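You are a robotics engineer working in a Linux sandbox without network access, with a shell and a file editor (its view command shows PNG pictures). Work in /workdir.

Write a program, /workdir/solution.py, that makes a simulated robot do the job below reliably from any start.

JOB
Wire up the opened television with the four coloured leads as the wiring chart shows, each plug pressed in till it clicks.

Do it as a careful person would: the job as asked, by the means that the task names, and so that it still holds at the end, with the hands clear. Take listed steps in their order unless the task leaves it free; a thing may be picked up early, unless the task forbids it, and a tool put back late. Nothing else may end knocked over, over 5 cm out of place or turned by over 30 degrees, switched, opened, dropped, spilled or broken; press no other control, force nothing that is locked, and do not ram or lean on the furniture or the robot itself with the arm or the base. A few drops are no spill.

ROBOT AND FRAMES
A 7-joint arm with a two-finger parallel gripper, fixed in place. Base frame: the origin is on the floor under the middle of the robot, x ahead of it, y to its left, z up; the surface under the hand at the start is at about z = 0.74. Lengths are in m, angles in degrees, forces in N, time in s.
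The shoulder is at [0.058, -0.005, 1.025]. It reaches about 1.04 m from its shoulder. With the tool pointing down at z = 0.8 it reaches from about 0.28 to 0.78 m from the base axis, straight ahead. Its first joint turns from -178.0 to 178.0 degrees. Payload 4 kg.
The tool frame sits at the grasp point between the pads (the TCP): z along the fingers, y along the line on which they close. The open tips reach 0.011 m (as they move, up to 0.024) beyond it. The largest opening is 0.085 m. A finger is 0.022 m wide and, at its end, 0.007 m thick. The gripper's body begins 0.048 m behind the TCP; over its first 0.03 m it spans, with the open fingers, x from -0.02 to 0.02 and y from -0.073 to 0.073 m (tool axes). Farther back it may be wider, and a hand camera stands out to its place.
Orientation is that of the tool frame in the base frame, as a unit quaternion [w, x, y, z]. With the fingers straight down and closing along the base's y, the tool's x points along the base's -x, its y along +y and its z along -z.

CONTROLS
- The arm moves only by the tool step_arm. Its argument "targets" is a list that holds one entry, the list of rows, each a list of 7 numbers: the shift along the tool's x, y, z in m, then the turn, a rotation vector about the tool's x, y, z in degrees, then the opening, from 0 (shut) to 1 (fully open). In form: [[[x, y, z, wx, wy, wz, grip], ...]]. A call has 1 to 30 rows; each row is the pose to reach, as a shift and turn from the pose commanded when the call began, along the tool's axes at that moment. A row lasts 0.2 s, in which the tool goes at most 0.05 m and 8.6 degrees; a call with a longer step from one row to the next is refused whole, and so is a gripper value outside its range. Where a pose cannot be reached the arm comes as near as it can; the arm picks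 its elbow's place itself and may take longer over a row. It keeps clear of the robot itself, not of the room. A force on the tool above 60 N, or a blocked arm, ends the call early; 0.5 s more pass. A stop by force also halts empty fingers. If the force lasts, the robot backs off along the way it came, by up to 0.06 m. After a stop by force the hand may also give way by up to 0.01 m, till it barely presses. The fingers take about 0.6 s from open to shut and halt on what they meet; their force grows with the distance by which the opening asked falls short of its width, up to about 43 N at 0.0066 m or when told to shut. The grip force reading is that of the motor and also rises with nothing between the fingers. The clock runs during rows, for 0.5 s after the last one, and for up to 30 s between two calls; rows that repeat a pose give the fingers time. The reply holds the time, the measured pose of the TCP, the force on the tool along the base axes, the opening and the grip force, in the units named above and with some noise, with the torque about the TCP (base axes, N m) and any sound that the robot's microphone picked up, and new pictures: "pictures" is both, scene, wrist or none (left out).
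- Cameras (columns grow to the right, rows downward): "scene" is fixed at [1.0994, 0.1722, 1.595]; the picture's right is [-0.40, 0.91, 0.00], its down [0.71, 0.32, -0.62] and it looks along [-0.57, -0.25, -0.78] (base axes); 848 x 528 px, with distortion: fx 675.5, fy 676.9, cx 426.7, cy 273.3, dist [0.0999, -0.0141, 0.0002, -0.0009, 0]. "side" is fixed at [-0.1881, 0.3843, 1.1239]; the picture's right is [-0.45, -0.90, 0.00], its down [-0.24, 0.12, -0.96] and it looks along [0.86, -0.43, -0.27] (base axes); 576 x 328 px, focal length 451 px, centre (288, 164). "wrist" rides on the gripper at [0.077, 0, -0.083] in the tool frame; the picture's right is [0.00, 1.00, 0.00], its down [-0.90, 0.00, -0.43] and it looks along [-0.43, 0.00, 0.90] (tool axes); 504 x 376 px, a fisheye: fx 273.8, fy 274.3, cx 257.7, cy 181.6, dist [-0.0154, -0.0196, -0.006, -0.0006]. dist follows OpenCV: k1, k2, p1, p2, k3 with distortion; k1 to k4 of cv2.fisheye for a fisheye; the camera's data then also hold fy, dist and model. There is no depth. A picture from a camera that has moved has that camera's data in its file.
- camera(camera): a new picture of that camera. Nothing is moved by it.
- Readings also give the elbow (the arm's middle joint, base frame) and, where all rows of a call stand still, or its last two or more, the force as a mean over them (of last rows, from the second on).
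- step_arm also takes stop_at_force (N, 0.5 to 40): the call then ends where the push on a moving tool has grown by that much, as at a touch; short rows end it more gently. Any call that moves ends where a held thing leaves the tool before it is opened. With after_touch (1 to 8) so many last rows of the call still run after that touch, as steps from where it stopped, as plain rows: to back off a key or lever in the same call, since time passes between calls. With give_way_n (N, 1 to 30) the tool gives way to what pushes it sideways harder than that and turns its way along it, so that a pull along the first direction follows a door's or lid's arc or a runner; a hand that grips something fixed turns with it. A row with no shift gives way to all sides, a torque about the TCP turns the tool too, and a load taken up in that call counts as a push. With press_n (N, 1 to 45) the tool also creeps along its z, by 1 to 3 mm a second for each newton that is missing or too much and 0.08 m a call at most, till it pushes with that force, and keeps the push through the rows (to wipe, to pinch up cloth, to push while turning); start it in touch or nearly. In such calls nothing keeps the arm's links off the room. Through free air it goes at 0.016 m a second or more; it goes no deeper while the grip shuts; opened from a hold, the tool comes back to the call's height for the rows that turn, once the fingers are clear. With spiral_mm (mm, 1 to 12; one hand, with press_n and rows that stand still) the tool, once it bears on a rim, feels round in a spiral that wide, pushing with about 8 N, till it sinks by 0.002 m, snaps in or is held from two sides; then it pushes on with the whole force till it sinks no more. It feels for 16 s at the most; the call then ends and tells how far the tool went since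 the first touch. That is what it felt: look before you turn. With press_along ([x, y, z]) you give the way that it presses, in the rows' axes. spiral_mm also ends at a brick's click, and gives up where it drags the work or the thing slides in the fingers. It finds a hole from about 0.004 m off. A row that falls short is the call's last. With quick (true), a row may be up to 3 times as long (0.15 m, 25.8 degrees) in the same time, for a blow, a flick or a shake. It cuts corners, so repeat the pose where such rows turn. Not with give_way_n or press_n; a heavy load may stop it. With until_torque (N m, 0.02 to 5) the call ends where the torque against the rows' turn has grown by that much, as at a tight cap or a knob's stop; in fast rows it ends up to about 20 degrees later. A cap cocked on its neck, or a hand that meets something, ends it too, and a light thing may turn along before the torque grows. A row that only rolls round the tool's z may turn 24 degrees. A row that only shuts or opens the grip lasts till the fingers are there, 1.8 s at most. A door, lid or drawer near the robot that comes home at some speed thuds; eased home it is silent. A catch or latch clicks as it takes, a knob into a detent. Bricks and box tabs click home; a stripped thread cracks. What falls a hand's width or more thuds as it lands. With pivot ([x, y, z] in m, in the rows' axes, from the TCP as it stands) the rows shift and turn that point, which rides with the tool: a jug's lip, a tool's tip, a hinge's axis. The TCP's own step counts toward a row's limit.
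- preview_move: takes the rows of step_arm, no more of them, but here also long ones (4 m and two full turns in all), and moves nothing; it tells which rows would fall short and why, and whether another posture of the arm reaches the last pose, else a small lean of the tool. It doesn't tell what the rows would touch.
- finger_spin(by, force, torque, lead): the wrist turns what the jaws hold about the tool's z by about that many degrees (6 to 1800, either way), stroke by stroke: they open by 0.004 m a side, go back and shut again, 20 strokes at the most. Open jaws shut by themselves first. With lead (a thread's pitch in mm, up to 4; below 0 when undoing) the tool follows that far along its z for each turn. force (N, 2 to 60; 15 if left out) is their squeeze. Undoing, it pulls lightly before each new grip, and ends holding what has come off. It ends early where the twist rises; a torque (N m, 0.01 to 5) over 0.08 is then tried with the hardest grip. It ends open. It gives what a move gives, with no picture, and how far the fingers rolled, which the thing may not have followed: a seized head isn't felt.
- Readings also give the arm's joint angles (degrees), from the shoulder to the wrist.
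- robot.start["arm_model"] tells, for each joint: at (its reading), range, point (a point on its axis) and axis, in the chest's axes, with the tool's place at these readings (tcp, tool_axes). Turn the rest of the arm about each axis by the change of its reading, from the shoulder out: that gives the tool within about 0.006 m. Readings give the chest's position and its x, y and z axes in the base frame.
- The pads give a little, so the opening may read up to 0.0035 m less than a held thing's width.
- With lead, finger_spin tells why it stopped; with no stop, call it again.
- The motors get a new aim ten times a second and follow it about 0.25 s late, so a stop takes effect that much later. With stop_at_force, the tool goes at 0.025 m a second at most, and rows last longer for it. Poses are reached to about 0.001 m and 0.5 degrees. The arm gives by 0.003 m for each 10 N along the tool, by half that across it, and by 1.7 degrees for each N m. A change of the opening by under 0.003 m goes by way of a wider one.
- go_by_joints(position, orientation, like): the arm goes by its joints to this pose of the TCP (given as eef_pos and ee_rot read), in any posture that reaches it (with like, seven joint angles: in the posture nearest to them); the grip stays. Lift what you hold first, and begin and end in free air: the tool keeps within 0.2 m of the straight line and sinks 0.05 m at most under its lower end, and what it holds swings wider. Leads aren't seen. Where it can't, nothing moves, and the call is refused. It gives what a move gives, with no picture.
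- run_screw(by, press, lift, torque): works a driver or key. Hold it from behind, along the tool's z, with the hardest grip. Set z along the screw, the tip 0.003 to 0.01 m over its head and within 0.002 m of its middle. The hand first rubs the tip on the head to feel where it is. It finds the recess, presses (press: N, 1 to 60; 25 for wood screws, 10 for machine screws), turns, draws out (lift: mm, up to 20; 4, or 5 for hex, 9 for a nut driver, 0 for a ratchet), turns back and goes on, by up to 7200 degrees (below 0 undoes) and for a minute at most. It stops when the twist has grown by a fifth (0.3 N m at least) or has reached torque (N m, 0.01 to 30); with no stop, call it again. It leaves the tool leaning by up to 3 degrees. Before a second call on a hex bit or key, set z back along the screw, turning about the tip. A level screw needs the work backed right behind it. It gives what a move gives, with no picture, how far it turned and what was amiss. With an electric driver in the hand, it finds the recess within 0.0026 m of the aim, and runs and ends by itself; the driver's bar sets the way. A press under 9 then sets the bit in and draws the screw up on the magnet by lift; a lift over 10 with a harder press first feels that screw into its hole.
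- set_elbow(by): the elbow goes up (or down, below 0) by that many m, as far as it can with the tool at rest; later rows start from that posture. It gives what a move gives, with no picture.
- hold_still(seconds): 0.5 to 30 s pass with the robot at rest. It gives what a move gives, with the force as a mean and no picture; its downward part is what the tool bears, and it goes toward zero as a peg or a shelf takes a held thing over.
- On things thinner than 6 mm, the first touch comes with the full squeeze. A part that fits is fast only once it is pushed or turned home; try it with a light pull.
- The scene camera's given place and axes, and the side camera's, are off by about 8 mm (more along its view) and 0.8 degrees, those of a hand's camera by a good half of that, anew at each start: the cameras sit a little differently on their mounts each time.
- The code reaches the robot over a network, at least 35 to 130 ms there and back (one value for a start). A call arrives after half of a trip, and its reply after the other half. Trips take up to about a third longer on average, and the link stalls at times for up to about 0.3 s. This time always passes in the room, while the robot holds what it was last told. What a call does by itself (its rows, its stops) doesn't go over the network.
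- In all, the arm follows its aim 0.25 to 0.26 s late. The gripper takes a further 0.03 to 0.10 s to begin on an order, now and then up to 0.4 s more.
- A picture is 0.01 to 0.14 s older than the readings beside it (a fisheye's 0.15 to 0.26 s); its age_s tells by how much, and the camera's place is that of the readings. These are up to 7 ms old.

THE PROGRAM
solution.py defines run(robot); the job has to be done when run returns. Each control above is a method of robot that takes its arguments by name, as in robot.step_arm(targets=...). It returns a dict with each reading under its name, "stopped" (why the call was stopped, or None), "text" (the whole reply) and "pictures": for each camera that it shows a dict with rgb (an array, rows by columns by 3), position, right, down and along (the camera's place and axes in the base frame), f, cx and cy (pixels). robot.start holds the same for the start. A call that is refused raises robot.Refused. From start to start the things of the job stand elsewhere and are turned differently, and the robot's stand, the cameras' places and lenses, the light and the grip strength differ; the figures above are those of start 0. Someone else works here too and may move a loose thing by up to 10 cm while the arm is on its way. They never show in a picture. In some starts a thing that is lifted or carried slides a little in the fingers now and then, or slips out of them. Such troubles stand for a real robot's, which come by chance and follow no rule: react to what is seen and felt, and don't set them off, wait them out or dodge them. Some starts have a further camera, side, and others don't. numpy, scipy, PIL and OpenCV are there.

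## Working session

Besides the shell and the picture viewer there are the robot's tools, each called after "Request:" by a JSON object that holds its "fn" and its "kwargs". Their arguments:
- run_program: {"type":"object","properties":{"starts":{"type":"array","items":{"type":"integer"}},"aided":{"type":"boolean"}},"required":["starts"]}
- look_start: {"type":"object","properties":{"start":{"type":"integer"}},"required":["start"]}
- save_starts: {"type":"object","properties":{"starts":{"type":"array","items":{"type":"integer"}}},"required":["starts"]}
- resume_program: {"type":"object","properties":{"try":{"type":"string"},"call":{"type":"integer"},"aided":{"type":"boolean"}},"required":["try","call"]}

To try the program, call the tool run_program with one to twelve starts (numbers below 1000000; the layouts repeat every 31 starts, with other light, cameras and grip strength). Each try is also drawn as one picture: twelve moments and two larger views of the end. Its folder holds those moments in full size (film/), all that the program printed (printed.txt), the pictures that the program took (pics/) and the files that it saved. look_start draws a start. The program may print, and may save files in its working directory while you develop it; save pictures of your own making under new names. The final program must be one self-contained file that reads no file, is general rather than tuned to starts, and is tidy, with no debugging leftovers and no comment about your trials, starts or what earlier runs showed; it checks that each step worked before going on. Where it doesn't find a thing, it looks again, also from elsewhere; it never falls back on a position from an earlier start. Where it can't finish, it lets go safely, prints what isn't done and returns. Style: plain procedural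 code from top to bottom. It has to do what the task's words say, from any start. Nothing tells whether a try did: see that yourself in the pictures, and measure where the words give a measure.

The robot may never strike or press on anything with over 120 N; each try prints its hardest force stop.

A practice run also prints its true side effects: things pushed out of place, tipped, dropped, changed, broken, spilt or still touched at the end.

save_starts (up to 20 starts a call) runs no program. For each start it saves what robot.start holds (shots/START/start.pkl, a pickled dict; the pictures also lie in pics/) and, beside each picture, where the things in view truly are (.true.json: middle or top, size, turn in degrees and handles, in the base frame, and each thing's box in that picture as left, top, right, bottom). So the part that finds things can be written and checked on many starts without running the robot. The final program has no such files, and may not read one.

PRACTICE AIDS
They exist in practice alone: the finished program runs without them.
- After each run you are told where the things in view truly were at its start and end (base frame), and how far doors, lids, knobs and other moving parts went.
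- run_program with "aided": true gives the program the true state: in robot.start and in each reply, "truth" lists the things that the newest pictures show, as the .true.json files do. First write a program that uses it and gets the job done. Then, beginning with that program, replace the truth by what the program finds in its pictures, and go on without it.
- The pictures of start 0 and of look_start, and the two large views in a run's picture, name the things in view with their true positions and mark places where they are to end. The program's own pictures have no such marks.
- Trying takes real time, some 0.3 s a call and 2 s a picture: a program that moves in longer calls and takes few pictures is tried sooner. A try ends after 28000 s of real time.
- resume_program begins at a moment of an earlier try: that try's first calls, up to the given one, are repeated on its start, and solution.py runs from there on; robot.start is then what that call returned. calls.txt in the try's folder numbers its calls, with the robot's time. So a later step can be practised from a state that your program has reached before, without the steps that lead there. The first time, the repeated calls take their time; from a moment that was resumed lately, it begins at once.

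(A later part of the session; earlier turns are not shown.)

```bash
cd /workdir; cat src/e_plug.py src/f_move.py
```

```text
# ---------------------------------------------------------------- finding plugs

def box_outline(size):
    """Sample points of a box's edges and faces, with the faces' outward normals."""
    axes, along = np.eye(3), np.linspace(-0.75, 0.75, 6)
    edges, sides, faces, normals = [], [], [], []
    for k in range(3):
        a, b = axes[k - 1], axes[k - 2]
        for sign in (-1, 1):
            faces.append([sign * axes[k] + u * a + v * b for u in along[::2] + 0.15 for v in along[::2] + 0.15])
            normals.append(sign * axes[k])
            for other in (-1, 1):
                edges.append([sign * a + other * b + u * axes[k] for u in along])
                sides.append([sign * a, other * b])
    return np.array(edges) * size / 2, np.array(sides), np.array(faces) * size / 2, np.array(normals)


def box_scores(pic, layers, places, turns, size):
    """For each pose of a box: how well it explains a picture's edges, its colour, and a lead leaving it."""
    edges, sides, faces, normals = box_outline(size)
    eye = np.einsum("nji,nj->ni", turns, pic.place - places)

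    def facing(normal):
        return (eye @ normal.T - np.abs(normal) @ size / 2) / np.linalg.norm(eye, axis=1)[:, None]

    def pixels(points):
        return project(pic, places[:, None, None] + points @ turns.transpose(0, 2, 1)[:, None])

    first, second = facing(sides[:, 0]), facing(sides[:, 1])
    line = pixels(edges)
    run_of = line[:, :, -1] - line[:, :, 0]
    length = np.linalg.norm(run_of, axis=-1) + 1e-9
    across = run_of[..., ::-1] * (1, -1) / length[..., None]
    outward = (across * (line.mean(2) - project(pic, places)[:, None])).sum(-1, keepdims=True)
    across = (across * np.sign(outward))[:, :, None]
    jump = (sample(layers, line - 0.7 * across) - sample(layers, line + 0.7 * across)).mean(2)
    shown = np.maximum(first, second) > 0
    rim = length * shown * (np.minimum(first, second) < 0.1)
    weight = np.where(rim > 0, rim, 0.5 * length * shown)
    contrast = (np.sqrt(np.linalg.norm(jump[..., :3], axis=-1)) * weight).sum(1) / weight.sum(1)

    area = np.maximum(facing(normals), 0)
    inside = (sample(layers, pixels(faces))[..., 3].mean(2) * area).sum(1) / area.sum(1)
    outside = (sample(layers, line + 2.5 * across)[..., 3].mean(2) * rim).sum(1) / rim.sum(1)
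    stub = np.array([[[x, y, LEAD_LEVEL] for y in (-0.011, -0.014, -0.017)] for x in (-0.006, 0, 0.006)])
    left, middle, right = sample(layers, pixels(stub))[..., 3].mean(2).T
    return contrast, inside - outside, middle - (left + right) / 2


def picture_layers(pic, white, colour):
    """Log colours for the edges and, as a fourth layer, the lead's colour, which counts less where it is dark."""
    unclipped = pic.rgb.copy()  # glare clips the red first, which turns orange toward yellow
    unclipped[..., 0][pic.rgb[..., 0] > 250] *= 1.15
    value = pic.rgb.max(-1) + 12
    vivid = np.maximum(colourness(pic.rgb, white, colour), colourness(unclipped, white, colour))
    vivid *= value / (0.25 * value + 0.75 * np.percentile(value, 85))
    return cv2.GaussianBlur(np.dstack([np.log(pic.rgb + 12), vivid]), (0, 0), 0.6)


def fit_plug(pics, white, colour, place, turn, spread, count=1500):
    """A plug's pose near a guess; spread is the search width along (m) and about (degrees) its own axes."""
    layers = [picture_layers(pic, white, colour) for pic in pics]
    random, spread = np.random.default_rng(0), np.array(spread, float)
    trials = random.uniform(-1, 1, (count, 6)) * spread
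    reach = np.minimum(spread, (0.008, 0.008, 0.008, 35, 35, 35))
    for narrowing in 0.3 * 0.68 ** np.arange(9):
        places = place + trials[:, :3] @ turn.T
        turns = turn @ Rotation.from_euler("xyz", trials[:, 3:], degrees=True).as_matrix()
        terms = np.mean([box_scores(p, l, places, turns, HEAD) for p, l in zip(pics, layers)], 0)
        scores = (1.0, 0.6, 0.2) @ terms
        best = np.argsort(-scores)[:12]
        nearby = trials[best].repeat(20, 0) + random.normal(size=(240, 6)) * reach * narrowing
        trials = np.clip(np.vstack([trials[best], nearby]), -spread, spread)
    k = best[0]
    return SimpleNamespace(place=places[k], turn=turns[k], score=scores[k], colour=terms[1, k], lead=terms[2, k])


def plug_spots(pics, white, colour, centre, axes, size):
    """Places in a region where the pictures agree on a patch of the colour as large as a plug's head."""
    layers = [picture_layers(pic, white, colour)[..., 3].copy() for pic in pics]
    stack, heights = [], centre[2] + np.arange(-0.028, 0.025, 0.004)
    for height in heights:
        points = grid(np.r_[centre[:2], height], axes, size, 0.002)
        seen = np.array([in_view(pic, points) for pic in pics])
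        values = np.array([sample(layer, project(pic, points)) for pic, layer in zip(pics, layers)])
        agreed = (np.where(seen, values, 1).min(0) * (seen.sum(0) >= 2)).astype(np.float32) ** 2
        stack.append(cv2.blur(opened(agreed, 3, 3) - opened(agreed, 15, 15), (7, 7)))
    stack = np.array(stack)
    return [np.r_[points[row, col, :2], heights[stack[:, row, col].argmax()]]
            for value, row, col in strongest_blobs(stack.max(0), 8, 10) if value > 0.02]


def showing(pics, place):
    """The pictures that show all of a plug's head at a place."""
    corners = place + 0.011 * np.array([[x, y, z] for x in (-1, 1) for y in (-1, 1) for z in (-0.7, 0.7)])
    return [pic for pic in pics if in_view(pic, corners).all()]


def is_plug(fit):
    """Whether a fit stands out in its colour, if only palely, and has a lead."""
    return fit.colour > 0.08 and fit.lead > 0.15


def find_plugs(pics, white, colour, centre, axes, size):
    """The plugs of a colour that stand in a region, the clearest first."""
    fits = [fit_plug(showing(pics, spot), white, colour, spot, axes, (0.004, 0.004, 0.008, 25, 25, 180), 4000)
            for spot in plug_spots(pics, white, colour, centre, axes, size) if len(showing(pics, spot)) >= 2]
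    plugs = []
    for fit in sorted(fits, key=lambda fit: -fit.score):
        in_line = any(np.linalg.norm(project(pic, fit.place) - project(pic, clearer.place)) < 12
                      for clearer in plugs for pic in showing(pics, fit.place))
        if is_plug(fit) and not in_line:
            plugs.append(fit)
    return plugs


def overturned_by(pics, white, colour, plug):
    """The angle by which a plug is rolled about its lead if its bare blade shows beside or over its head, else 0."""
    angles = np.array([(roll, pitch) for roll in range(-180, 180, 5) for pitch in range(-25, 26, 5)])
    turns = about_z(yaw_of(plug.turn[:, 0])) @ Rotation.from_euler("yx", angles, degrees=True).as_matrix()
    heads = np.tile(plug.place, (len(turns), 1))
    head = blade = 0
    for pic in pics:
        layers = picture_layers(pic, white, colour)
        head += box_scores(pic, layers, heads, turns, HEAD)[0] / len(pics)
        layers[..., 3] = np.exp(-3 * np.ptp(layers[..., :3] - np.log(white), axis=-1))
        contrast, pale, _ = box_scores(pic, layers, heads + turns @ BLADE_END[0], turns, BLADE_END[1])
        blade += (contrast + 0.5 * pale) / len(pics)
    scores = np.where(np.abs(angles[:, 0]) > 45, blade + head - head.max(), 0)
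    return int(angles[scores.argmax(), 0]) if scores.max() > 0.48 else 0


def fit_held_plug(pic, white, colour, place, turn, closing):
    """A held plug's slide and tilt between the pads, from the edges that run from pad to pad.

    closing is the plug's own axis between the pads. The result is in the plug's expected frame.
    """
    across = np.cross(UP, closing) * np.sign(np.cross(UP, closing) @ turn.T @ pic.tool[:, 0])
    half, top = np.abs(across) @ HEAD / 2, HEAD[2] / 2
    corners = np.array([[np.abs(across) @ BLADE / 2, TIP_LEVEL], [half - BEVEL, top], [half, top - BEVEL],
                        [half, BEVEL - top], [BEVEL - half, top], [-half, top - BEVEL], [-half, BEVEL - top]])

    # The picture's rows through the plug, boiled down to one profile.
    middle = project(pic, place)[0]
    width = 0.35 * (np.abs(closing) @ HEAD) * pic.fx / np.linalg.norm(place - pic.place)
    rows = np.arange(0, pic.rgb.shape[0] - 1, 0.25)
    pixels = np.stack(np.meshgrid(middle + np.linspace(-width, width, 15), rows), -1)
    profile = np.median(sample(picture_layers(pic, white, colour), pixels), 1)
    change = np.roll(profile, -4, 0) - np.roll(profile, 4, 0)
    edges, total = np.sqrt(np.linalg.norm(change[:, :3], axis=1)), np.cumsum(profile[:, 3]) / 4

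    def mean_colour(start, end):
        return (np.interp(end, rows, total) - np.interp(start, rows, total)) / (end - start)

    slides = np.arange(-0.008, 0.0081, 0.0004)
    side, rise, tilt = (a.reshape(-1, 1) for a in np.meshgrid(slides, slides, np.radians(np.arange(-36, 37, 1.5))))
    sides = side + np.cos(tilt) * corners[:, 0] - np.sin(tilt) * corners[:, 1]
    rises = rise + np.sin(tilt) * corners[:, 0] + np.cos(tilt) * corners[:, 1]
    row = project(pic, place + (sides[..., None] * across + rises[..., None] * UP) @ turn.T)[..., 1].T
    tip, ridge, near, far = row[0], row[1], row[1:].min(0), row[1:].max(0)
    outline = np.interp(near, rows, change[:, 3]) - np.interp(far, rows, change[:, 3])
    filling = mean_colour(near, far) - (mean_colour(near - 5, near) + mean_colour(far, far + 5)) / 2
    inner = (np.where(ridge > near + 4, np.minimum(np.interp(ridge, rows, edges), 0.5), 0.25)
             + 0.5 * np.where(tip < near - 2, np.minimum(np.interp(tip, rows, edges), 0.4), 0.25))
    oddness = np.hypot(np.hypot(side, rise) / 0.003, tilt / 0.25)[:, 0]
    best = np.argmax(1.5 * outline + 2 * filling + inner - 0.1 * oddness)

    # One picture doesn't tell a slide along the line of sight; that part is left to the touch.
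    shift, sight = side[best] * across + rise[best] * UP, turn.T @ (place - pic.place)
    return SimpleNamespace(shift=shift - sight * (shift @ sight) / (sight @ sight), colour=filling[best],
                           turn=Rotation.from_rotvec(tilt[best] * np.cross(across, UP)).as_matrix())


# ---------------------------------------------------------------- moving the arm

def make_arm(robot):
    """The arm's record: place and tool are the commanded pose, at and turned the measured one."""
    start, model = robot.start, robot.start["arm_model"]
    joints = np.array(model["point"])
    arm = SimpleNamespace(
        robot=robot, opening=FULL_OPENING, mount=np.zeros(6), sounds=[],
        shoulder=start["chest position"] + joints[1] @ start["chest axes"],
        span=np.linalg.norm(joints[3] - joints[1]) + np.linalg.norm(joints[5] - joints[3]),
        hand_length=np.linalg.norm(joints[5] - model["tcp"]))
    take_reply(arm, start)
    adopt_measured_pose(arm)
    return arm


def take_reply(arm, reply):
    arm.reply = reply
    arm.at, arm.turned = measured_pose(reply)
    for line in reply["text"].splitlines():
        if line.startswith("heard"):
            arm.sounds += re.findall("snap|click|pop", line)


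def adopt_measured_pose(arm):
    arm.place, arm.tool = arm.at, arm.turned


def reaches(arm, place, tool):
    """Whether the wrist can be where a pose needs it, with the last joint well within its range."""
    wrist = place - arm.hand_length * tool[:, 2] - arm.shoulder
    roll = wrap(yaw_of(tool[:, 0]) - yaw_of(wrist))
    return 0.34 * arm.span < np.linalg.norm(wrist) < arm.span - 0.005 and abs(roll) < 150


def within_reach(arm, place, tool):
    """The nearest place at the same height that the arm reaches with some ease."""
    wrist = place - arm.hand_length * tool[:, 2] - arm.shoulder
    radius = np.hypot(wrist[0], wrist[1])
    widest = np.sqrt((arm.span - 0.02) ** 2 - wrist[2] ** 2)
    return place + level_part(wrist) * (np.clip(radius, 0.36 * arm.span, widest) - radius)


def path_rows(start, waypoints, stride):
    """Poses along straight legs, at most a stride apart, easing in and out."""
    poses, (p0, r0) = [], start
    for p1, r1 in waypoints:
        turn = Rotation.from_matrix(r0.T @ r1).as_rotvec()
        even = max(np.linalg.norm(p1 - p0) / stride, np.degrees(np.linalg.norm(turn)) / 8.0)
        count = int(max(1, np.ceil(1.25 * even)))
        for k in range(1, count + 1):
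            s = k / count - 0.25 * np.sin(2 * np.pi * k / count) / (2 * np.pi)
            poses.append((p0 + s * (p1 - p0), r0 @ Rotation.from_rotvec(s * turn).as_matrix()))
        p0, r0 = p1, r1
    return poses


def send(arm, poses, **options):
    rows = [[*(arm.tool.T @ (place - arm.place)).tolist(),
             *Rotation.from_matrix(arm.tool.T @ tool).as_rotvec(degrees=True).tolist(),
             arm.opening / FULL_OPENING] for place, tool in poses]
    take_reply(arm, arm.robot.step_arm(targets=[rows], **options))
    arm.place, arm.tool = poses[-1]
    if arm.reply["stopped"]:
        adopt_measured_pose(arm)


def stay(arm, rows=1, **options):
    send(arm, [(arm.place, arm.tool)] * rows, **options)


def follow(arm, waypoints, stride=0.04, hold=0, **options):
    """Go through (place, orientation) waypoints; tells whether the arm got to the last one."""
    poses = path_rows((arm.place, arm.tool), waypoints, stride)
    poses += poses[-1:] * hold
    for first in range(0, len(poses), 30):
        send(arm, poses[first:first + 30], **(options if first + 30 >= len(poses) else {}))
        if arm.reply["stopped"]:
            return False
    astray = np.linalg.norm(arm.at - arm.place) > 0.0025 or angle_between(arm.turned, arm.tool) > 1.5
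    if astray and np.linalg.norm(arm.reply["wrist_force"]) < 3:
        adopt_measured_pose(arm)
    return True


def move(arm, place, tool=None, **options):
    return follow(arm, [(place, arm.tool if tool is None else tool)], **options)


def settle(arm, place, tool):
    """Take out what is left of the error at a pose in free air."""
    for _ in range(2):
        if np.linalg.norm(arm.at - place) > 0.0008:
            adopt_measured_pose(arm)
            move(arm, place, tool, hold=1)


def set_opening(arm, opening):
    arm.opening = opening
    stay(arm, 2)


def route(arm, place, tool, height):
    """Waypoints to a pose that go across no lower than a height."""
    ends = [(arm.place, arm.tool), (place, tool)]
    return [(at_height(p, height), r) for p, r in ends if p[2] < height - 0.002] + [(place, tool)]


def look(arm, waypoints, stride=0.04):
    """Go through waypoints, come to rest and take a picture with the hand camera."""
    if not follow(arm, waypoints, stride, hold=2, pictures="wrist"):
        stay(arm, 2, pictures="wrist")
    return make_hand_picture(arm.reply, arm.mount)


def go_by_joints(arm, place, tool):
    """Go to a pose with the elbow up; tells whether the arm could."""
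    x, y, z, w = Rotation.from_matrix(tool).as_quat()
    heading = yaw_of(place - arm.shoulder)
    like = [heading, 25, 0, 80, 0, 75, wrap(yaw_of(tool[:, 0]) - heading)]
    try:
        take_reply(arm, arm.robot.go_by_joints(position=place.tolist(), orientation=[w, x, y, z], like=like))
    except arm.robot.Refused:
        return False
    adopt_measured_pose(arm)
    return not arm.reply["stopped"]
```

```bash
cd /workdir; cat src/g_look.py
```

```text
# ---------------------------------------------------------------- getting to know the bench

def fixed_pictures(arm):
    """New pictures from the fixed cameras that this robot has."""
    names = [name for name in ("scene", "side") if name in arm.robot.start["pictures"]]
    return [make_picture(arm.robot.camera(camera=name)["pictures"][name]) for name in names]


def find_set(arm):
    """The set's rough pose from the fixed cameras, or from the hand's while it swings aside; or None."""
    pics = fixed_pictures(arm)
    for swing in (35, -70, 35, None):
        for pic in pics:
            tv = match_set(pic)
            if tv.score > 0.5:
                return tv
        if swing:
            place = within_reach(arm, at_height(about_z(swing) @ arm.place, 1.15), about_z(swing) @ arm.tool)
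            pics = [look(arm, route(arm, place, about_z(swing) @ arm.tool, 1.15))] + fixed_pictures(arm)
    return None


def outward_turn(arm, place, yaw):
    """The quarter turn from a frame's yaw that puts the hand's camera on the side away from the robot."""
    return -90 * np.sign((place - arm.shoulder) @ about_z(yaw)[:, 0])


def find_wiring(arm, tv):
    """Read the chart behind the set, from several places if need be; or None."""
    for x, y, z, lean in ((0, 0.04, 0.21, 45), (0.08, 0, 0.2, 50), (-0.08, 0, 0.2, 50), (0, -0.06, 0.16, 58)):
        tool = leaned(hand_down(tv.yaw + 180), -lean)
        wiring = read_chart(look(arm, [(within_reach(arm, on_set(tv, x, y, z), tool), tool)]), tv)
        if wiring:
            return wiring
    return next(filter(None, (read_chart(pic, tv) for pic in fixed_pictures(arm))), None)


def study_bench(arm):
    """Find the set, read the chart and calibrate the hand's camera on the sockets; or None."""
    move(arm, within_reach(arm, at_height(arm.place, max(arm.place[2], 1.05)), arm.tool))
    tv = find_set(arm)
    if tv is None:
        return None
    facing_chart = hand_down(tv.yaw + 180)
    if not go_by_joints(arm, within_reach(arm, on_set(tv, 0, -0.04, 0.27), facing_chart), facing_chart):
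        return None
    wiring = find_wiring(arm, tv)
    sideways = leaned(hand_down(tv.yaw + outward_turn(arm, tv.origin, tv.yaw)), 25)
    views = []
    for over, tool in (((0.04, -0.02, 0.17), facing_chart), ((0, -0.04, 0.17), sideways),
                       ((-0.04, -0.02, 0.15), hand_down(tv.yaw))):
        pic = look(arm, [(within_reach(arm, on_set(tv, *over) + 0.07 * tool[:, 2] * (-1, -1, 0), tool), tool)])
        tv = match_set(pic, tv)
        views.append((pic, find_slots(pic, tv, 0.008)))
    counts = [len(slots) for _, slots in views]
    if wiring is None or min(counts) < 2 or sum(counts) < 11:
        return None
    mount, tv, misfit = calibrate(views, tv)
    if misfit > 0.8:
        return None
    arm.mount = mount
    return SimpleNamespace(tv=tv, white=white_of_sockets(remount(pic, mount), tv), wiring=wiring,
                           loose={colour: [] for colour in wiring}, seated=set(), misses=0)


def look_from(arm, bench, place, tool):
    """A picture from as near to a pose as the arm gets, keeping over everything on the bench."""
    height = bench.tv.origin[2] + TRAVEL_HEIGHT
    place = within_reach(arm, at_height(place, max(place[2], height)), tool)
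    return look(arm, route(arm, place, tool, height))


def look_along(arm, bench, y, height):
    """Pictures from four places along the set, beginning at the nearer end."""
    places = [on_set(bench.tv, x, y - CAMERA_PLACE[0], height) for x in (-0.17, -0.06, 0.05, 0.16)]
    if np.linalg.norm(places[0] - arm.place) > np.linalg.norm(places[-1] - arm.place):
        places.reverse()
    return [look_from(arm, bench, place, hand_down(bench.tv.yaw)) for place in places]


def check_set(arm, bench):
    """Look at the whole set and follow it if it has been moved; gives the picture, or None if it is gone."""
    for y, height in ((-0.02, 0.15), (-0.02, 0.15), (-0.06, 0.24), (0.0, 0.2)):
        pic = look_from(arm, bench, on_set(bench.tv, 0, y, height), hand_down(bench.tv.yaw))
        seen = match_set(pic, bench.tv)
        if seen.score < 0.5:
            continue
        if np.linalg.norm(seen.origin - bench.tv.origin) < 0.004 and abs(wrap(seen.yaw - bench.tv.yaw)) < 2:
            return pic
        bench.tv = seen
    return None


def seat_of(bench, name):
    """Where the middle of a plug's head is when it is home in a socket."""
    return on_set(bench.tv, *SOCKETS[name], SEAT_LEVEL)


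def open_sockets(bench, colour):
    return [name for name in bench.wiring[colour] if name not in bench.seated]


def loose_among(bench, colour, fits):
    """The separate plugs among some fits that aren't home; a faint one counts only where there is no other."""
    loose = []
    for fit in sorted(fits, key=lambda fit: -fit.score):
        known = [seat_of(bench, name) for name in bench.seated] + [plug.place for plug in loose]
        if (fit.score > CLEAR_SCORE or not loose) and all(np.linalg.norm(fit.place - k) > 0.014 for k in known):
            loose.append(fit)
    return loose[:len(open_sockets(bench, colour))]


def search_plugs(arm, bench, colours, least_rows):
    """Look over the rail and then over the set, row by row, till the loose plugs of these colours are clearly seen."""
    fits = {colour: [] for colour in colours}
    for row, (y, height) in enumerate(((-0.14, 0.13), (0.0, 0.13), (-0.07, 0.1), (-0.23, 0.13), (0.08, 0.13)), 1):
        pics = look_along(arm, bench, y, height)
        for colour in colours:
            fits[colour] += find_plugs(pics, bench.white, colour, on_set(bench.tv, 0, y - 0.06),
                                       about_z(bench.tv.yaw), (0.84, 0.26))
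            bench.loose[colour] = loose_among(bench, colour, fits[colour])
        colours = [colour for colour in colours if row < least_rows
                   or sum(plug.score > CLEAR_SCORE for plug in bench.loose[colour]) < len(open_sockets(bench, colour))]
        if not colours:
            return


def own_side(bench, colour, name):
    """The direction along the set in which a socket lies from the one at its lead's other end."""
    leftmost = name == min(bench.wiring[colour], key=lambda other: SOCKETS[other][0])
    return about_z(bench.tv.yaw)[:, 0] * (-1 if leftmost else 1)


def take_loose_plug(arm, bench, colour, name):
    """Strike the plug for a socket off the list: of two, the one that keeps the lead uncrossed; or None."""
    if not bench.loose[colour]:
        search_plugs(arm, bench, [colour], least_rows=2)
    loose = bench.loose[colour]
    loose.sort(key=lambda plug: plug.place @ own_side(bench, colour, name))
    return loose.pop() if loose else None
```

```bash
cd /workdir; cat src/h_work.py; cat dev/wrap.py dev/lib.py dev/brief.sh
```

```text
# ---------------------------------------------------------------- picking a plug up

def make_grip(quarter, lean, shift=0.0):
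    """A way to hold a plug, as the hand's pose in the plug's frame.

    The pads take the narrow faces or, a quarter turn on and above the lead, the broad ones.
    A lean helps the arm to reach; shift moves the pads across the plug.
    """
    tool = leaned(hand_down(quarter), lean)
    over_lead = (0.0035 if quarter else -0.0015) + (0.001 if quarter else 0.004) * (lean != 0)
    tcp = LEAD_LEVEL * UP + tool @ [0.0015 * np.sign(lean) + shift, 0, -over_lead - TIP_REACH]
    return SimpleNamespace(tool=tool, tcp=tcp, width=HEAD[1 if quarter else 0], spare_depth=0.002 if quarter else 0.005)


def hand_for(grip, place, turn):
    """The hand's pose that puts a gripped plug at a pose."""
    return place + turn @ grip.tcp, turn @ grip.tool


def held_pose(arm, grip):
    turn = arm.turned @ grip.tool.T
    return arm.at - turn @ grip.tcp, turn


def squeezed(plug, grip):
    """A plug's orientation once level pads have shut on it."""
    closing = plug.turn @ grip.tool[:, 1]
    return Rotation.from_rotvec(np.cross(closing, level_part(closing))).as_matrix() @ plug.turn


def choose_grip(arm, bench, plug, name):
    """The best grip with which the arm reaches a plug and, if it can, its socket as well; or None.

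    After each miss it takes the other pair of faces, and in turn moves the pads to either side.
    """
    def reachable(grip, place, turn):
        heights = (place[2], bench.tv.origin[2] + CARRY_HEIGHT + 0.01)
        return all(reaches(arm, *hand_for(grip, at_height(place, z), turn)) for z in heights)

    seat = seat_of(bench, name)
    outward, usable = outward_turn(arm, seat, bench.tv.yaw), []
    for quarter, lean in ((0, 0), (outward, 0), (outward, 25), (outward, 37), (outward, -20), (0, 25), (0, -20)):
        grip = make_grip(quarter, lean, (0, -0.007, 0.007)[bench.misses // 2 % 3])
        grip.goes_home = reachable(grip, seat, about_z(bench.tv.yaw))
        if reachable(grip, plug.place, squeezed(plug, grip)):
            usable.append(grip)
    usable.sort(key=lambda grip: not grip.goes_home)
    others = [grip for grip in usable if bench.misses % 2 and grip.width != usable[0].width]
    return next(iter(others + usable), None)


def holds(arm, grip):
    return abs(arm.reply["gripper_width"] - grip.width) < 0.003


def let_go(arm, bench, width):
    """Open the fingers a little and rise straight up."""
    set_opening(arm, width + FINGER_ROOM)
    move(arm, at_height(arm.place, max(arm.place[2] + 0.02, bench.tv.origin[2] + TRAVEL_HEIGHT)), stride=0.02)


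def put_down(arm, bench):
    """Stand what the hand may hold on what is under it, and let go."""
    if arm.opening == 0 and arm.reply["gripper_width"] > 0.003:
        move(arm, at_height(arm.place, TABLE_Z + TIP_REACH + 0.005), stride=0.006, stop_at_force=3)
    let_go(arm, bench, arm.reply["gripper_width"])


def grasp(arm, bench, colour, plug, grip, pics):
    """Take a last look from just over a plug and shut the fingers on it; tells whether they hold it."""
    tcp, tool = hand_for(grip, plug.place, squeezed(plug, grip))
    arm.opening = np.abs(tool[:, 1] @ plug.turn) @ HEAD + FINGER_ROOM - 0.001
    last = look(arm, route(arm, tcp + 0.025 * UP, tool, bench.tv.origin[2] + TRAVEL_HEIGHT), 0.03)
    plug = fit_plug(pics + [last], bench.white, colour, plug.place, plug.turn, (0.002, 0.002, 0.003, 10, 10, 8))
    if not is_plug(plug):
        return False

    turn = squeezed(plug, grip)
    tcp, tool = hand_for(grip, plug.place, turn)
    move(arm, tcp + 0.017 * UP, tool, hold=1)
    settle(arm, tcp + 0.017 * UP, tool)
    move(arm, arm.place - 0.017 * UP, stride=0.005, stop_at_force=5)
    if arm.at[2] - tcp[2] < grip.spare_depth:
        set_opening(arm, 0.0)
        if holds(arm, grip):
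            offset, closing = turn.T @ (arm.at - tcp), grip.tool[:, 1]
            grip.tcp = grip.tcp + offset - closing * (offset @ closing)
            bench.misses = 0
            return True
    let_go(arm, bench, grip.width)
    bench.misses += 1
    return False


def roll_back(arm, bench, colour, plug, pics, roll):
    """Turn an overturned plug back about its lead, as far as the hand can lean, and stand it down again."""
    for swing, quarter, lean in product((72, 55, 40), (90, -90), (0, -20, 25, 45)):
        grip = make_grip(quarter, lean, (0, -0.007, 0.007)[bench.misses % 3])
        back = Rotation.from_euler("y", -np.clip(roll, -swing, swing), degrees=True).as_matrix()
        lying = hand_for(grip, plug.place, squeezed(plug, grip))
        raised = hand_for(grip, at_height(plug.place, bench.tv.origin[2] + 0.03), squeezed(plug, grip) @ back)
        if all(-0.5 < tool[2, 0] < 0.85 and reaches(arm, tcp, tool) for tcp, tool in (lying, raised)):
            if grasp(arm, bench, colour, plug, grip, pics):
                follow(arm, [(at_height(arm.place, raised[0][2]), arm.tool), raised], 0.02)
                put_down(arm, bench)
            return


def pick_up(arm, bench, colour, name, plug, may_roll):
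    """Look at a plug closely and grip it, or else set it upright; gives the grip, or None."""
    grip = choose_grip(arm, bench, plug, name)
    if grip is None:
        return None
    arm.opening = grip.width + FINGER_ROOM
    tcp, tool = hand_for(grip, plug.place, about_z(yaw_of(plug.turn[:, 0])))
    pics = [look_from(arm, bench, tcp + 0.05 * UP - 0.03 * level_part(tool[:, 0]) + side * tool[:, 1], tool)
            for side in (-0.05, 0.05)]
    plug = fit_plug(pics, bench.white, colour, plug.place, plug.turn, (0.009, 0.009, 0.009, 20, 20, 25), 5000)
    grip = choose_grip(arm, bench, plug, name)
    if grip is None or not is_plug(plug):
        return None
    roll = overturned_by(pics, bench.white, colour, plug) if may_roll else 0
    if roll:
        roll_back(arm, bench, colour, plug, pics, roll)
        return None
    return grip if grasp(arm, bench, colour, plug, grip, pics) else None


# ---------------------------------------------------------------- pressing it home

def clicked(arm, since):
    """Whether the last thing heard since a count of sounds was a latch taking."""
    return arm.sounds[since:][-1:] in (["snap"], ["click"])


def ease_off(arm):
    """Take the push off what the hand bears on."""
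    send(arm, [(arm.at, arm.tool)])


def allow_for_slip(arm, bench, colour, grip, pic):
    """Correct the grip by what a picture shows; tells whether the plug is still held well enough."""
    held = fit_held_plug(pic, bench.white, colour, *held_pose(arm, grip), grip.tool[:, 1])
    if held.colour < 0.05:
        return False
    if np.linalg.norm(held.shift) > 0.0013 or angle_between(held.turn, np.eye(3)) > 8:
        grip.tcp, grip.tool = held.turn.T @ (grip.tcp - held.shift), held.turn.T @ grip.tool
    return True


def bring_to_socket(arm, bench, colour, name, grip):
    """Carry the plug round the lead's other end to its socket and look at both; gives the slot's place, or None.

    A slot that is hidden is taken to be in its place as long as others are seen in theirs.
    """
    side, slot = own_side(bench, colour, name), on_set(bench.tv, *SOCKETS[name])
    for short in (0.022, 0.045):
        tcp, tool = hand_for(grip, slot + CARRY_HEIGHT * UP, about_z(bench.tv.yaw))
        tcp = tcp - short * level_part(tool[:, 0])
        corner = within_reach(arm, tcp + side * max((arm.place - tcp) @ side, 0), tool)
        pic = look(arm, route(arm, corner, tool, tcp[2]) + [(tcp, tool)], 0.025)
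        if not holds(arm, grip) or not allow_for_slip(arm, bench, colour, grip, pic):
            return None
        seen = find_slot(pic, slot, bench.tv.yaw, 0.007)
        if seen is not None:
            return seen
    return slot if find_slots(pic, bench.tv, 0.004) else None


def bring_nearer(arm, bench, name, grip):
    """Stand the plug down near its socket and square to the set, for a grip that reaches farther."""
    x, y = SOCKETS[name]
    tcp, tool = hand_for(grip, on_set(bench.tv, x, y - 0.05, CARRY_HEIGHT), about_z(bench.tv.yaw))
    follow(arm, route(arm, within_reach(arm, tcp, tool), tool, tcp[2]), 0.025)
    put_down(arm, bench)


def press_on_head(arm, bench, head):
    """Press a plug that stands in its slot home with the shut fingertips; tells whether it is home."""
    quarter = outward_turn(arm, head, bench.tv.yaw)
    tools = [hand_down(bench.tv.yaw)] + [leaned(hand_down(bench.tv.yaw + quarter), lean) for lean in (15, 30, -15)]
    tool = next((tool for tool in tools if reaches(arm, head + 0.05 * UP, tool)), tools[-2])
    lowest = tool @ [-0.011 * np.clip(10 * tool[2, 0], -1, 1), 0, TIP_REACH]
    touching = head + HEAD[2] / 2 * UP - lowest
    arm.opening = 0.0
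    follow(arm, route(arm, touching + 0.008 * UP, tool, bench.tv.origin[2] + TRAVEL_HEIGHT), 0.02, hold=1)
    settle(arm, touching + 0.008 * UP, tool)
    since, home = len(arm.sounds), bench.tv.origin[2] + SEAT_LEVEL + HEAD[2] / 2 - lowest[2]
    move(arm, at_height(arm.place, home - 0.009), stride=0.002, stop_at_force=20)
    proud = arm.at[2] - home
    move(arm, at_height(arm.place, bench.tv.origin[2] + TRAVEL_HEIGHT), stride=0.02)
    return clicked(arm, since) or abs(proud) < 0.003


def plug_in(arm, bench, colour, name, grip):
    """Put the held plug into its socket and let go; tells whether it clicked home."""
    for spiral in (3, 5, 7):
        slot = bring_to_socket(arm, bench, colour, name, grip)
        if slot is None:
            break
        over = hand_for(grip, slot + (0.004 - TIP_LEVEL) * UP, about_z(bench.tv.yaw))
        if not follow(arm, route(arm, *over, over[0][2] + 0.02), 0.015, hold=1):
            break
        settle(arm, *over)
        since = len(arm.sounds)

        def gap():
            return held_pose(arm, grip)[0][2] - HEAD[2] / 2 - slot[2]

        move(arm, arm.place - (BLADE[2] + 0.012) * UP, stride=0.002, stop_at_force=20)
        straight_in = clicked(arm, since)
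        if not straight_in and holds(arm, grip) and gap() > 0.002:
            ease_off(arm)
            stay(arm, 3, press_n=25, spiral_mm=spiral, press_along=(arm.tool.T @ -UP).tolist())
            arm.place, arm.tool = arm.at - ARM_GIVE * max(arm.reply["wrist_force"][2], 0) * UP, arm.turned
        ease_off(arm)
        if not holds(arm, grip):
            break
        if clicked(arm, since) or gap() < 0.005:
            let_go(arm, bench, grip.width)
            return straight_in or press_on_head(arm, bench, slot + (HEAD[2] / 2 + 0.005) * UP)
    put_down(arm, bench)
    return False


# ---------------------------------------------------------------- the job

def lead_over_socket(pic, bench, name, own_colour):
    """Where another lead lies across a socket's top, as points in the socket's frame."""
    points = grid(np.zeros(3), np.eye(3), (0.019, 0.014), 0.001).reshape(-1, 3)
    rgb = colours_at(pic, on_set(bench.tv, *SOCKETS[name]) + points @ about_z(bench.tv.yaw).T)
    others = [colour for colour in bench.wiring if colour != own_colour and len(open_sockets(bench, colour)) < 2]
    covered = np.zeros(len(points), bool)
    for colour in others:
        covered |= colourness(rgb[None], bench.white, colour)[0] > 0.4
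    return points[covered]


def sweep_socket(arm, bench, name, points, back):
    """Brush a lead off a socket with the shut fingertips, over the nearer edge or else back."""
    middle = points.mean(0)
    way = np.linalg.svd((points - middle)[:, :2])[2][1]
    way = about_z(bench.tv.yaw) @ np.r_[way, 0] * (1 if (way @ middle[:2] > 0) != back else -1)
    tcp, tool = on_set(bench.tv, *SOCKETS[name], TIP_REACH + 0.001), hand_down(bench.tv.yaw)
    start, height = tcp - 0.022 * way, bench.tv.origin[2] + TRAVEL_HEIGHT
    if reaches(arm, start, tool) and reaches(arm, tcp + 0.015 * way, tool):
        arm.opening = 0.0
        follow(arm, route(arm, start + 0.02 * UP, tool, height), hold=1)
        settle(arm, start + 0.02 * UP, tool)
        move(arm, arm.place - 0.02 * UP, stride=0.005, stop_at_force=4)
        move(arm, arm.place + 0.037 * way, stride=0.005, stop_at_force=5)
        move(arm, at_height(arm.place, height), stride=0.02)


def connect(arm, bench, colour, name):
    """Get one plug home, picking it up anew when it is missed or lost; tells whether it is."""
    bench.misses = 0
    for attempt in range(10):
        for back in (False, True, False, None):
            pic = check_set(arm, bench)
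            if pic is None:
                return False
            points = lead_over_socket(pic, bench, name, colour)
            if len(points) < 12 or back is None:
                break
            sweep_socket(arm, bench, name, points, back)
        plug = take_loose_plug(arm, bench, colour, name)
        if plug is None:
            return False
        grip = pick_up(arm, bench, colour, name, plug, may_roll=attempt % 3 > 0)
        if grip is not None and not grip.goes_home:
            bring_nearer(arm, bench, name, grip)
        elif grip is not None and plug_in(arm, bench, colour, name, grip):
            return True
        bench.loose[colour] = []
    return False


def check_plugs(arm, bench):
    """See that the plugs are still home: press on any that is in doubt, and strike off any that is out."""
    if check_set(arm, bench) is None:
        return
    popped, arm.sounds = "pop" in arm.sounds, []
    pics = look_along(arm, bench, 0.015, 0.13)
    for colour, names in bench.wiring.items():
        for name in sorted(bench.seated.intersection(names)):
            seat = seat_of(bench, name)
            fit = fit_plug(showing(pics, seat) or pics, bench.white, colour, seat + 0.003 * UP,
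                           about_z(bench.tv.yaw), (0.005, 0.005, 0.007, 10, 10, 10))
            aside, proud = np.linalg.norm((fit.place - seat)[:2]), fit.place[2] - seat[2]
            doubtful = popped or fit.colour < 0.15 or aside > 0.005 or proud > 0.0012
            if doubtful and not press_on_head(arm, bench, seat + max(proud, 0) * UP):
                bench.seated.remove(name)
                bench.loose[colour] = []


def working_order(wiring):
    """Middle leads before outer ones and back before front, so that none is dragged across another."""
    def lead_rank(colour):
        x, y = np.mean([SOCKETS[name] for name in wiring[colour]], 0)
        return abs(x) > 0.1, -y, -x

    return [(colour, name) for colour in sorted(wiring, key=lead_rank)
            for name in sorted(wiring[colour], key=lambda name: (SOCKETS[name][1], -SOCKETS[name][0]))]


def wire_up(arm, bench, jobs):
    """Plug in all that is open and check it, in up to three rounds."""
    search_plugs(arm, bench, list(bench.wiring), least_rows=1)
    for _ in range(3):
        for colour, name in jobs:
            if name not in bench.seated and connect(arm, bench, colour, name):
                bench.seated.add(name)
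        check_plugs(arm, bench)
        if len(bench.seated) == len(jobs):
            return


def run(robot):
    arm = make_arm(robot)
    bench = study_bench(arm) or study_bench(arm) or study_bench(arm)
    if bench is None:
        print("Not done: the television or its chart could not be made out; nothing is wired.")
        return
    jobs = working_order(bench.wiring)
    try:
        wire_up(arm, bench, jobs)
    except robot.Refused as refusal:
        print(f"Stopping, as a move was refused: {refusal}")
        adopt_measured_pose(arm)
        put_down(arm, bench)

    move(arm, within_reach(arm, at_height(arm.place, bench.tv.origin[2] + 0.2), arm.tool))
    missing = [f"{colour} at {name}" for colour, name in jobs if name not in bench.seated]
    print("Not done: " + ", ".join(missing) + "." if missing else "All four leads are plugged in as the chart shows.")


# ---- development only
import pickle, traceback, time as _time
_run = run
_S = SimpleNamespace(log=[], marks=[], bench=None, arm=None, pics=True)
class _Spy:
    def __init__(s, r): s._r = r; s.start = r.start; s.Refused = r.Refused; _S.log.append(('start', {}, r.start))
    def __getattr__(s, n):
        f = getattr(s._r, n)
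        def g(**k):
            if n == 'step_arm': k = _tamper(s._r, k)
            r = f(**k); _S.log.append((n, k, r))
            ex = [l[:60] for l in r['text'].split('\n') if l.startswith(('heard', 'stopped'))]
            if ex: print('      #%d' % (len(_S.log) - 1), ex, 'F', r.get('wrist_force'))
            return r
        return g
def _tamper(robot, k): return k
def _truth(colour, place):
    for n, k, r in _S.log[::-1][:12]:
        T = [t for t in r.get('truth', []) if t['name'] == colour + ' plug']
        if T:
            t = min(T, key=lambda t: np.linalg.norm(np.array(t['centre']) - place))
            return t
def _err(colour, place, turn):
    t = _truth(colour, place)
    if t is None: return ''
    return 'err %s yaw %.0f tilt %.0f/%d' % (np.round(turn.T @ (place - 0.005 * turn[:, 2] - t['centre']) * 1000, 1), wrap(yaw_of(turn[:, 0]) - t['yaw']), np.degrees(np.arccos(min(turn[2, 2], 1))), t['tilt'])
def _trace(name, show):
    f = globals()[name]
    def g(*a, **k):
        i = len(_S.log); r = f(*a, **k)
        _S.marks.append((i, len(_S.log), name))
        try: msg = show(r, *a)
        except Exception as e: msg = 'trace error ' + repr(e)
        if msg is not None: print('#%d t%.0f %s %s' % (len(_S.log) - 1, _S.arm.reply['clock'], name, msg))
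        return r
    globals()[name] = g
def _study(r, arm):
    _S.bench = r
    return r and '%s %.1f mount %s' % (np.round(r.tv.origin, 4), r.tv.yaw, np.round(arm.mount[:3] * 1000, 1))
_mk = make_arm
def make_arm(robot):
    _S.arm = _mk(robot); return _S.arm
_trace('study_bench', _study)
_trace('calibrate', lambda r, views, tv: '%s misfit %.2f' % ([len(v[1]) for v in views], r[2]))
_trace('fit_plug', lambda r, pics, w, c, p, t, spread, *a: None if spread[5] > 100 else '%s n%d s%.2f c%.2f l%.2f %s' % (c, len(pics), r.score, r.colour, r.lead, _err(c, r.place, r.turn)) + (' proud %.1f' % ((r.place[2] - _S.bench.tv.origin[2] - 0.009) * 1000) if spread[0] == 0.005 else ''))
_trace('fit_held_plug', lambda r, pic, w, c, p, t, cl: 'c%.2f shift %s tilt %s | nominal %s | fit %s' % (r.colour, np.round(r.shift * 1000, 1), np.round(Rotation.from_matrix(r.turn).as_rotvec(degrees=True)[:2]), _err(c, p, t), _err(c, p + t @ r.shift, t @ r.turn)))
_trace('search_plugs', lambda r, arm, b, cs: str({c: [(round(f.score, 2), round(f.colour, 2), round(f.lead, 2), np.round(about_z(b.tv.yaw).T @ (f.place - b.tv.origin), 3).tolist()) for f in b.loose[c]] for c in cs}).replace('np.float64', ''))
_ms = match_set
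def match_set(pic, near=None):
    r = _ms(pic, near)
    if near is None or r.score < 0.6 or (_S.bench and (np.linalg.norm(r.origin - near.origin) > 0.003 or abs(wrap(r.yaw - near.yaw)) > 1.5)): print('   match_set %.2f' % r.score, np.round(r.origin, 4), round(r.yaw, 1))
    return r
_trace('pick_up', lambda r, arm, b, c, n, p: '%s %s misses %s -> %s w %s' % (c, n, b.misses, r and (float(r.width), np.round(r.tcp * 1000, 1).tolist()), arm.reply['gripper_width']))
_trace('bring_to_socket', lambda r, arm, b, c, n, g: 'None w %s' % arm.reply['gripper_width'] if r is None else str(np.round((r - on_set(b.tv, *SOCKETS[n])) * 1000, 1)))
_trace('plug_in', lambda r, arm, b, c, n, g: '%s %s %s %s' % (c, n, r, _err(c, seat_of(b, n), about_z(b.tv.yaw))))
_trace('overturned_by', lambda r, pics, w, c, p: '%s %s' % (r, _err(c, p.place, p.turn)) if r else None)
_trace('roll_back', lambda r, arm, b, c, p, pics, roll: 'misses %d' % b.misses)
_trace('bring_nearer', lambda r, *a: '')
_trace('press_on_head', lambda r, *a: str(r))
_trace('put_down', lambda r, *a: '')
_trace('sweep_socket', lambda r, arm, b, n, pts, back: '%s %d %s' % (n, len(pts), back))
_trace('lead_over_socket', lambda r, pic, b, n, c: '%s %d' % (n, len(r)) if len(r) else None)
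def run(robot):
    try:
        _run(_Spy(robot))
    except Exception:
        print(traceback.format_exc())
    pickle.dump(_S.log, open('log.pkl', 'wb'))
    if _S.bench: pickle.dump(dict(mount=_S.arm.mount, tv=_S.bench.tv, white=_S.bench.white, marks=_S.marks), open('cal.pkl', 'wb'))
    print('\n' * 3000)
import pickle,glob,sys,time,json
sys.path.insert(0,'/workdir/dev')
from sheet import sheet
exec(''.join(open(f).read() for f in sorted(glob.glob('/workdir/src/[a-z]_*.py'))))
def loadlog(d): return pickle.load(open(f'/workdir/runs/{d}/log.pkl','rb'))
def wrists(L): return [r for n,a,r in L[1:] if r.get('pictures') and 'wrist' in r['pictures'] and 'eef_pos' in r]
def draw_head(pic,fits,half=40,scale=4):
    c=project(pic,fits[0].place); x0,y0=int(c[0])-half,int(c[1])-half
    im=cv2.warpAffine(pic.rgb.astype(np.uint8),np.array([[scale,0,-x0*scale],[0,scale,-y0*scale]],float),(2*half*scale,2*half*scale),flags=cv2.INTER_CUBIC)
    e,s,f,n=box_outline(HEAD)
    for fit in fits:
        eye=fit.turn.T@(pic.place-fit.place)
        for k in range(12):
            if max(eye@s[k,j]-np.abs(s[k,j])@HEAD/2 for j in (0,1))>0:
                for p in project(pic,fit.place+e[k]@fit.turn.T): cv2.circle(im,(int(round((p[0]-x0)*scale)),int(round((p[1]-y0)*scale))),1,(0,255,255),-1)
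    return im
def loadcal(d): return SimpleNamespace(**pickle.load(open(f'/workdir/runs/{d}/cal.pkl','rb')))
def truths(r,name): return [t for t in r.get('truth',[]) if t['name']==name]
from PIL import Image
def save(ims,cols,out='/workdir/view/a.png'):
    ims=list(ims)
    while len(ims)%cols: ims.append(np.zeros_like(ims[0]))
    Image.fromarray(np.vstack([np.hstack(ims[j:j+cols]) for j in range(0,len(ims),cols)]).astype(np.uint8)).save(out)
#!/bin/bash
# usage: brief.sh run-prefix
for d in /workdir/runs/$1_start*; do echo "== $(basename $d) $(tail -1 $d/calls.txt | cut -c1-50)"; grep -v '^$' $d/printed.txt | grep -E 'stopped.*(left|short|block|above|60)|pop|False|None|overturned|nearer|press_on|sweep|put_down|lead_over|Trace|Error|Not done|match_set 0.[0-5]' | cut -c1-150; done
```

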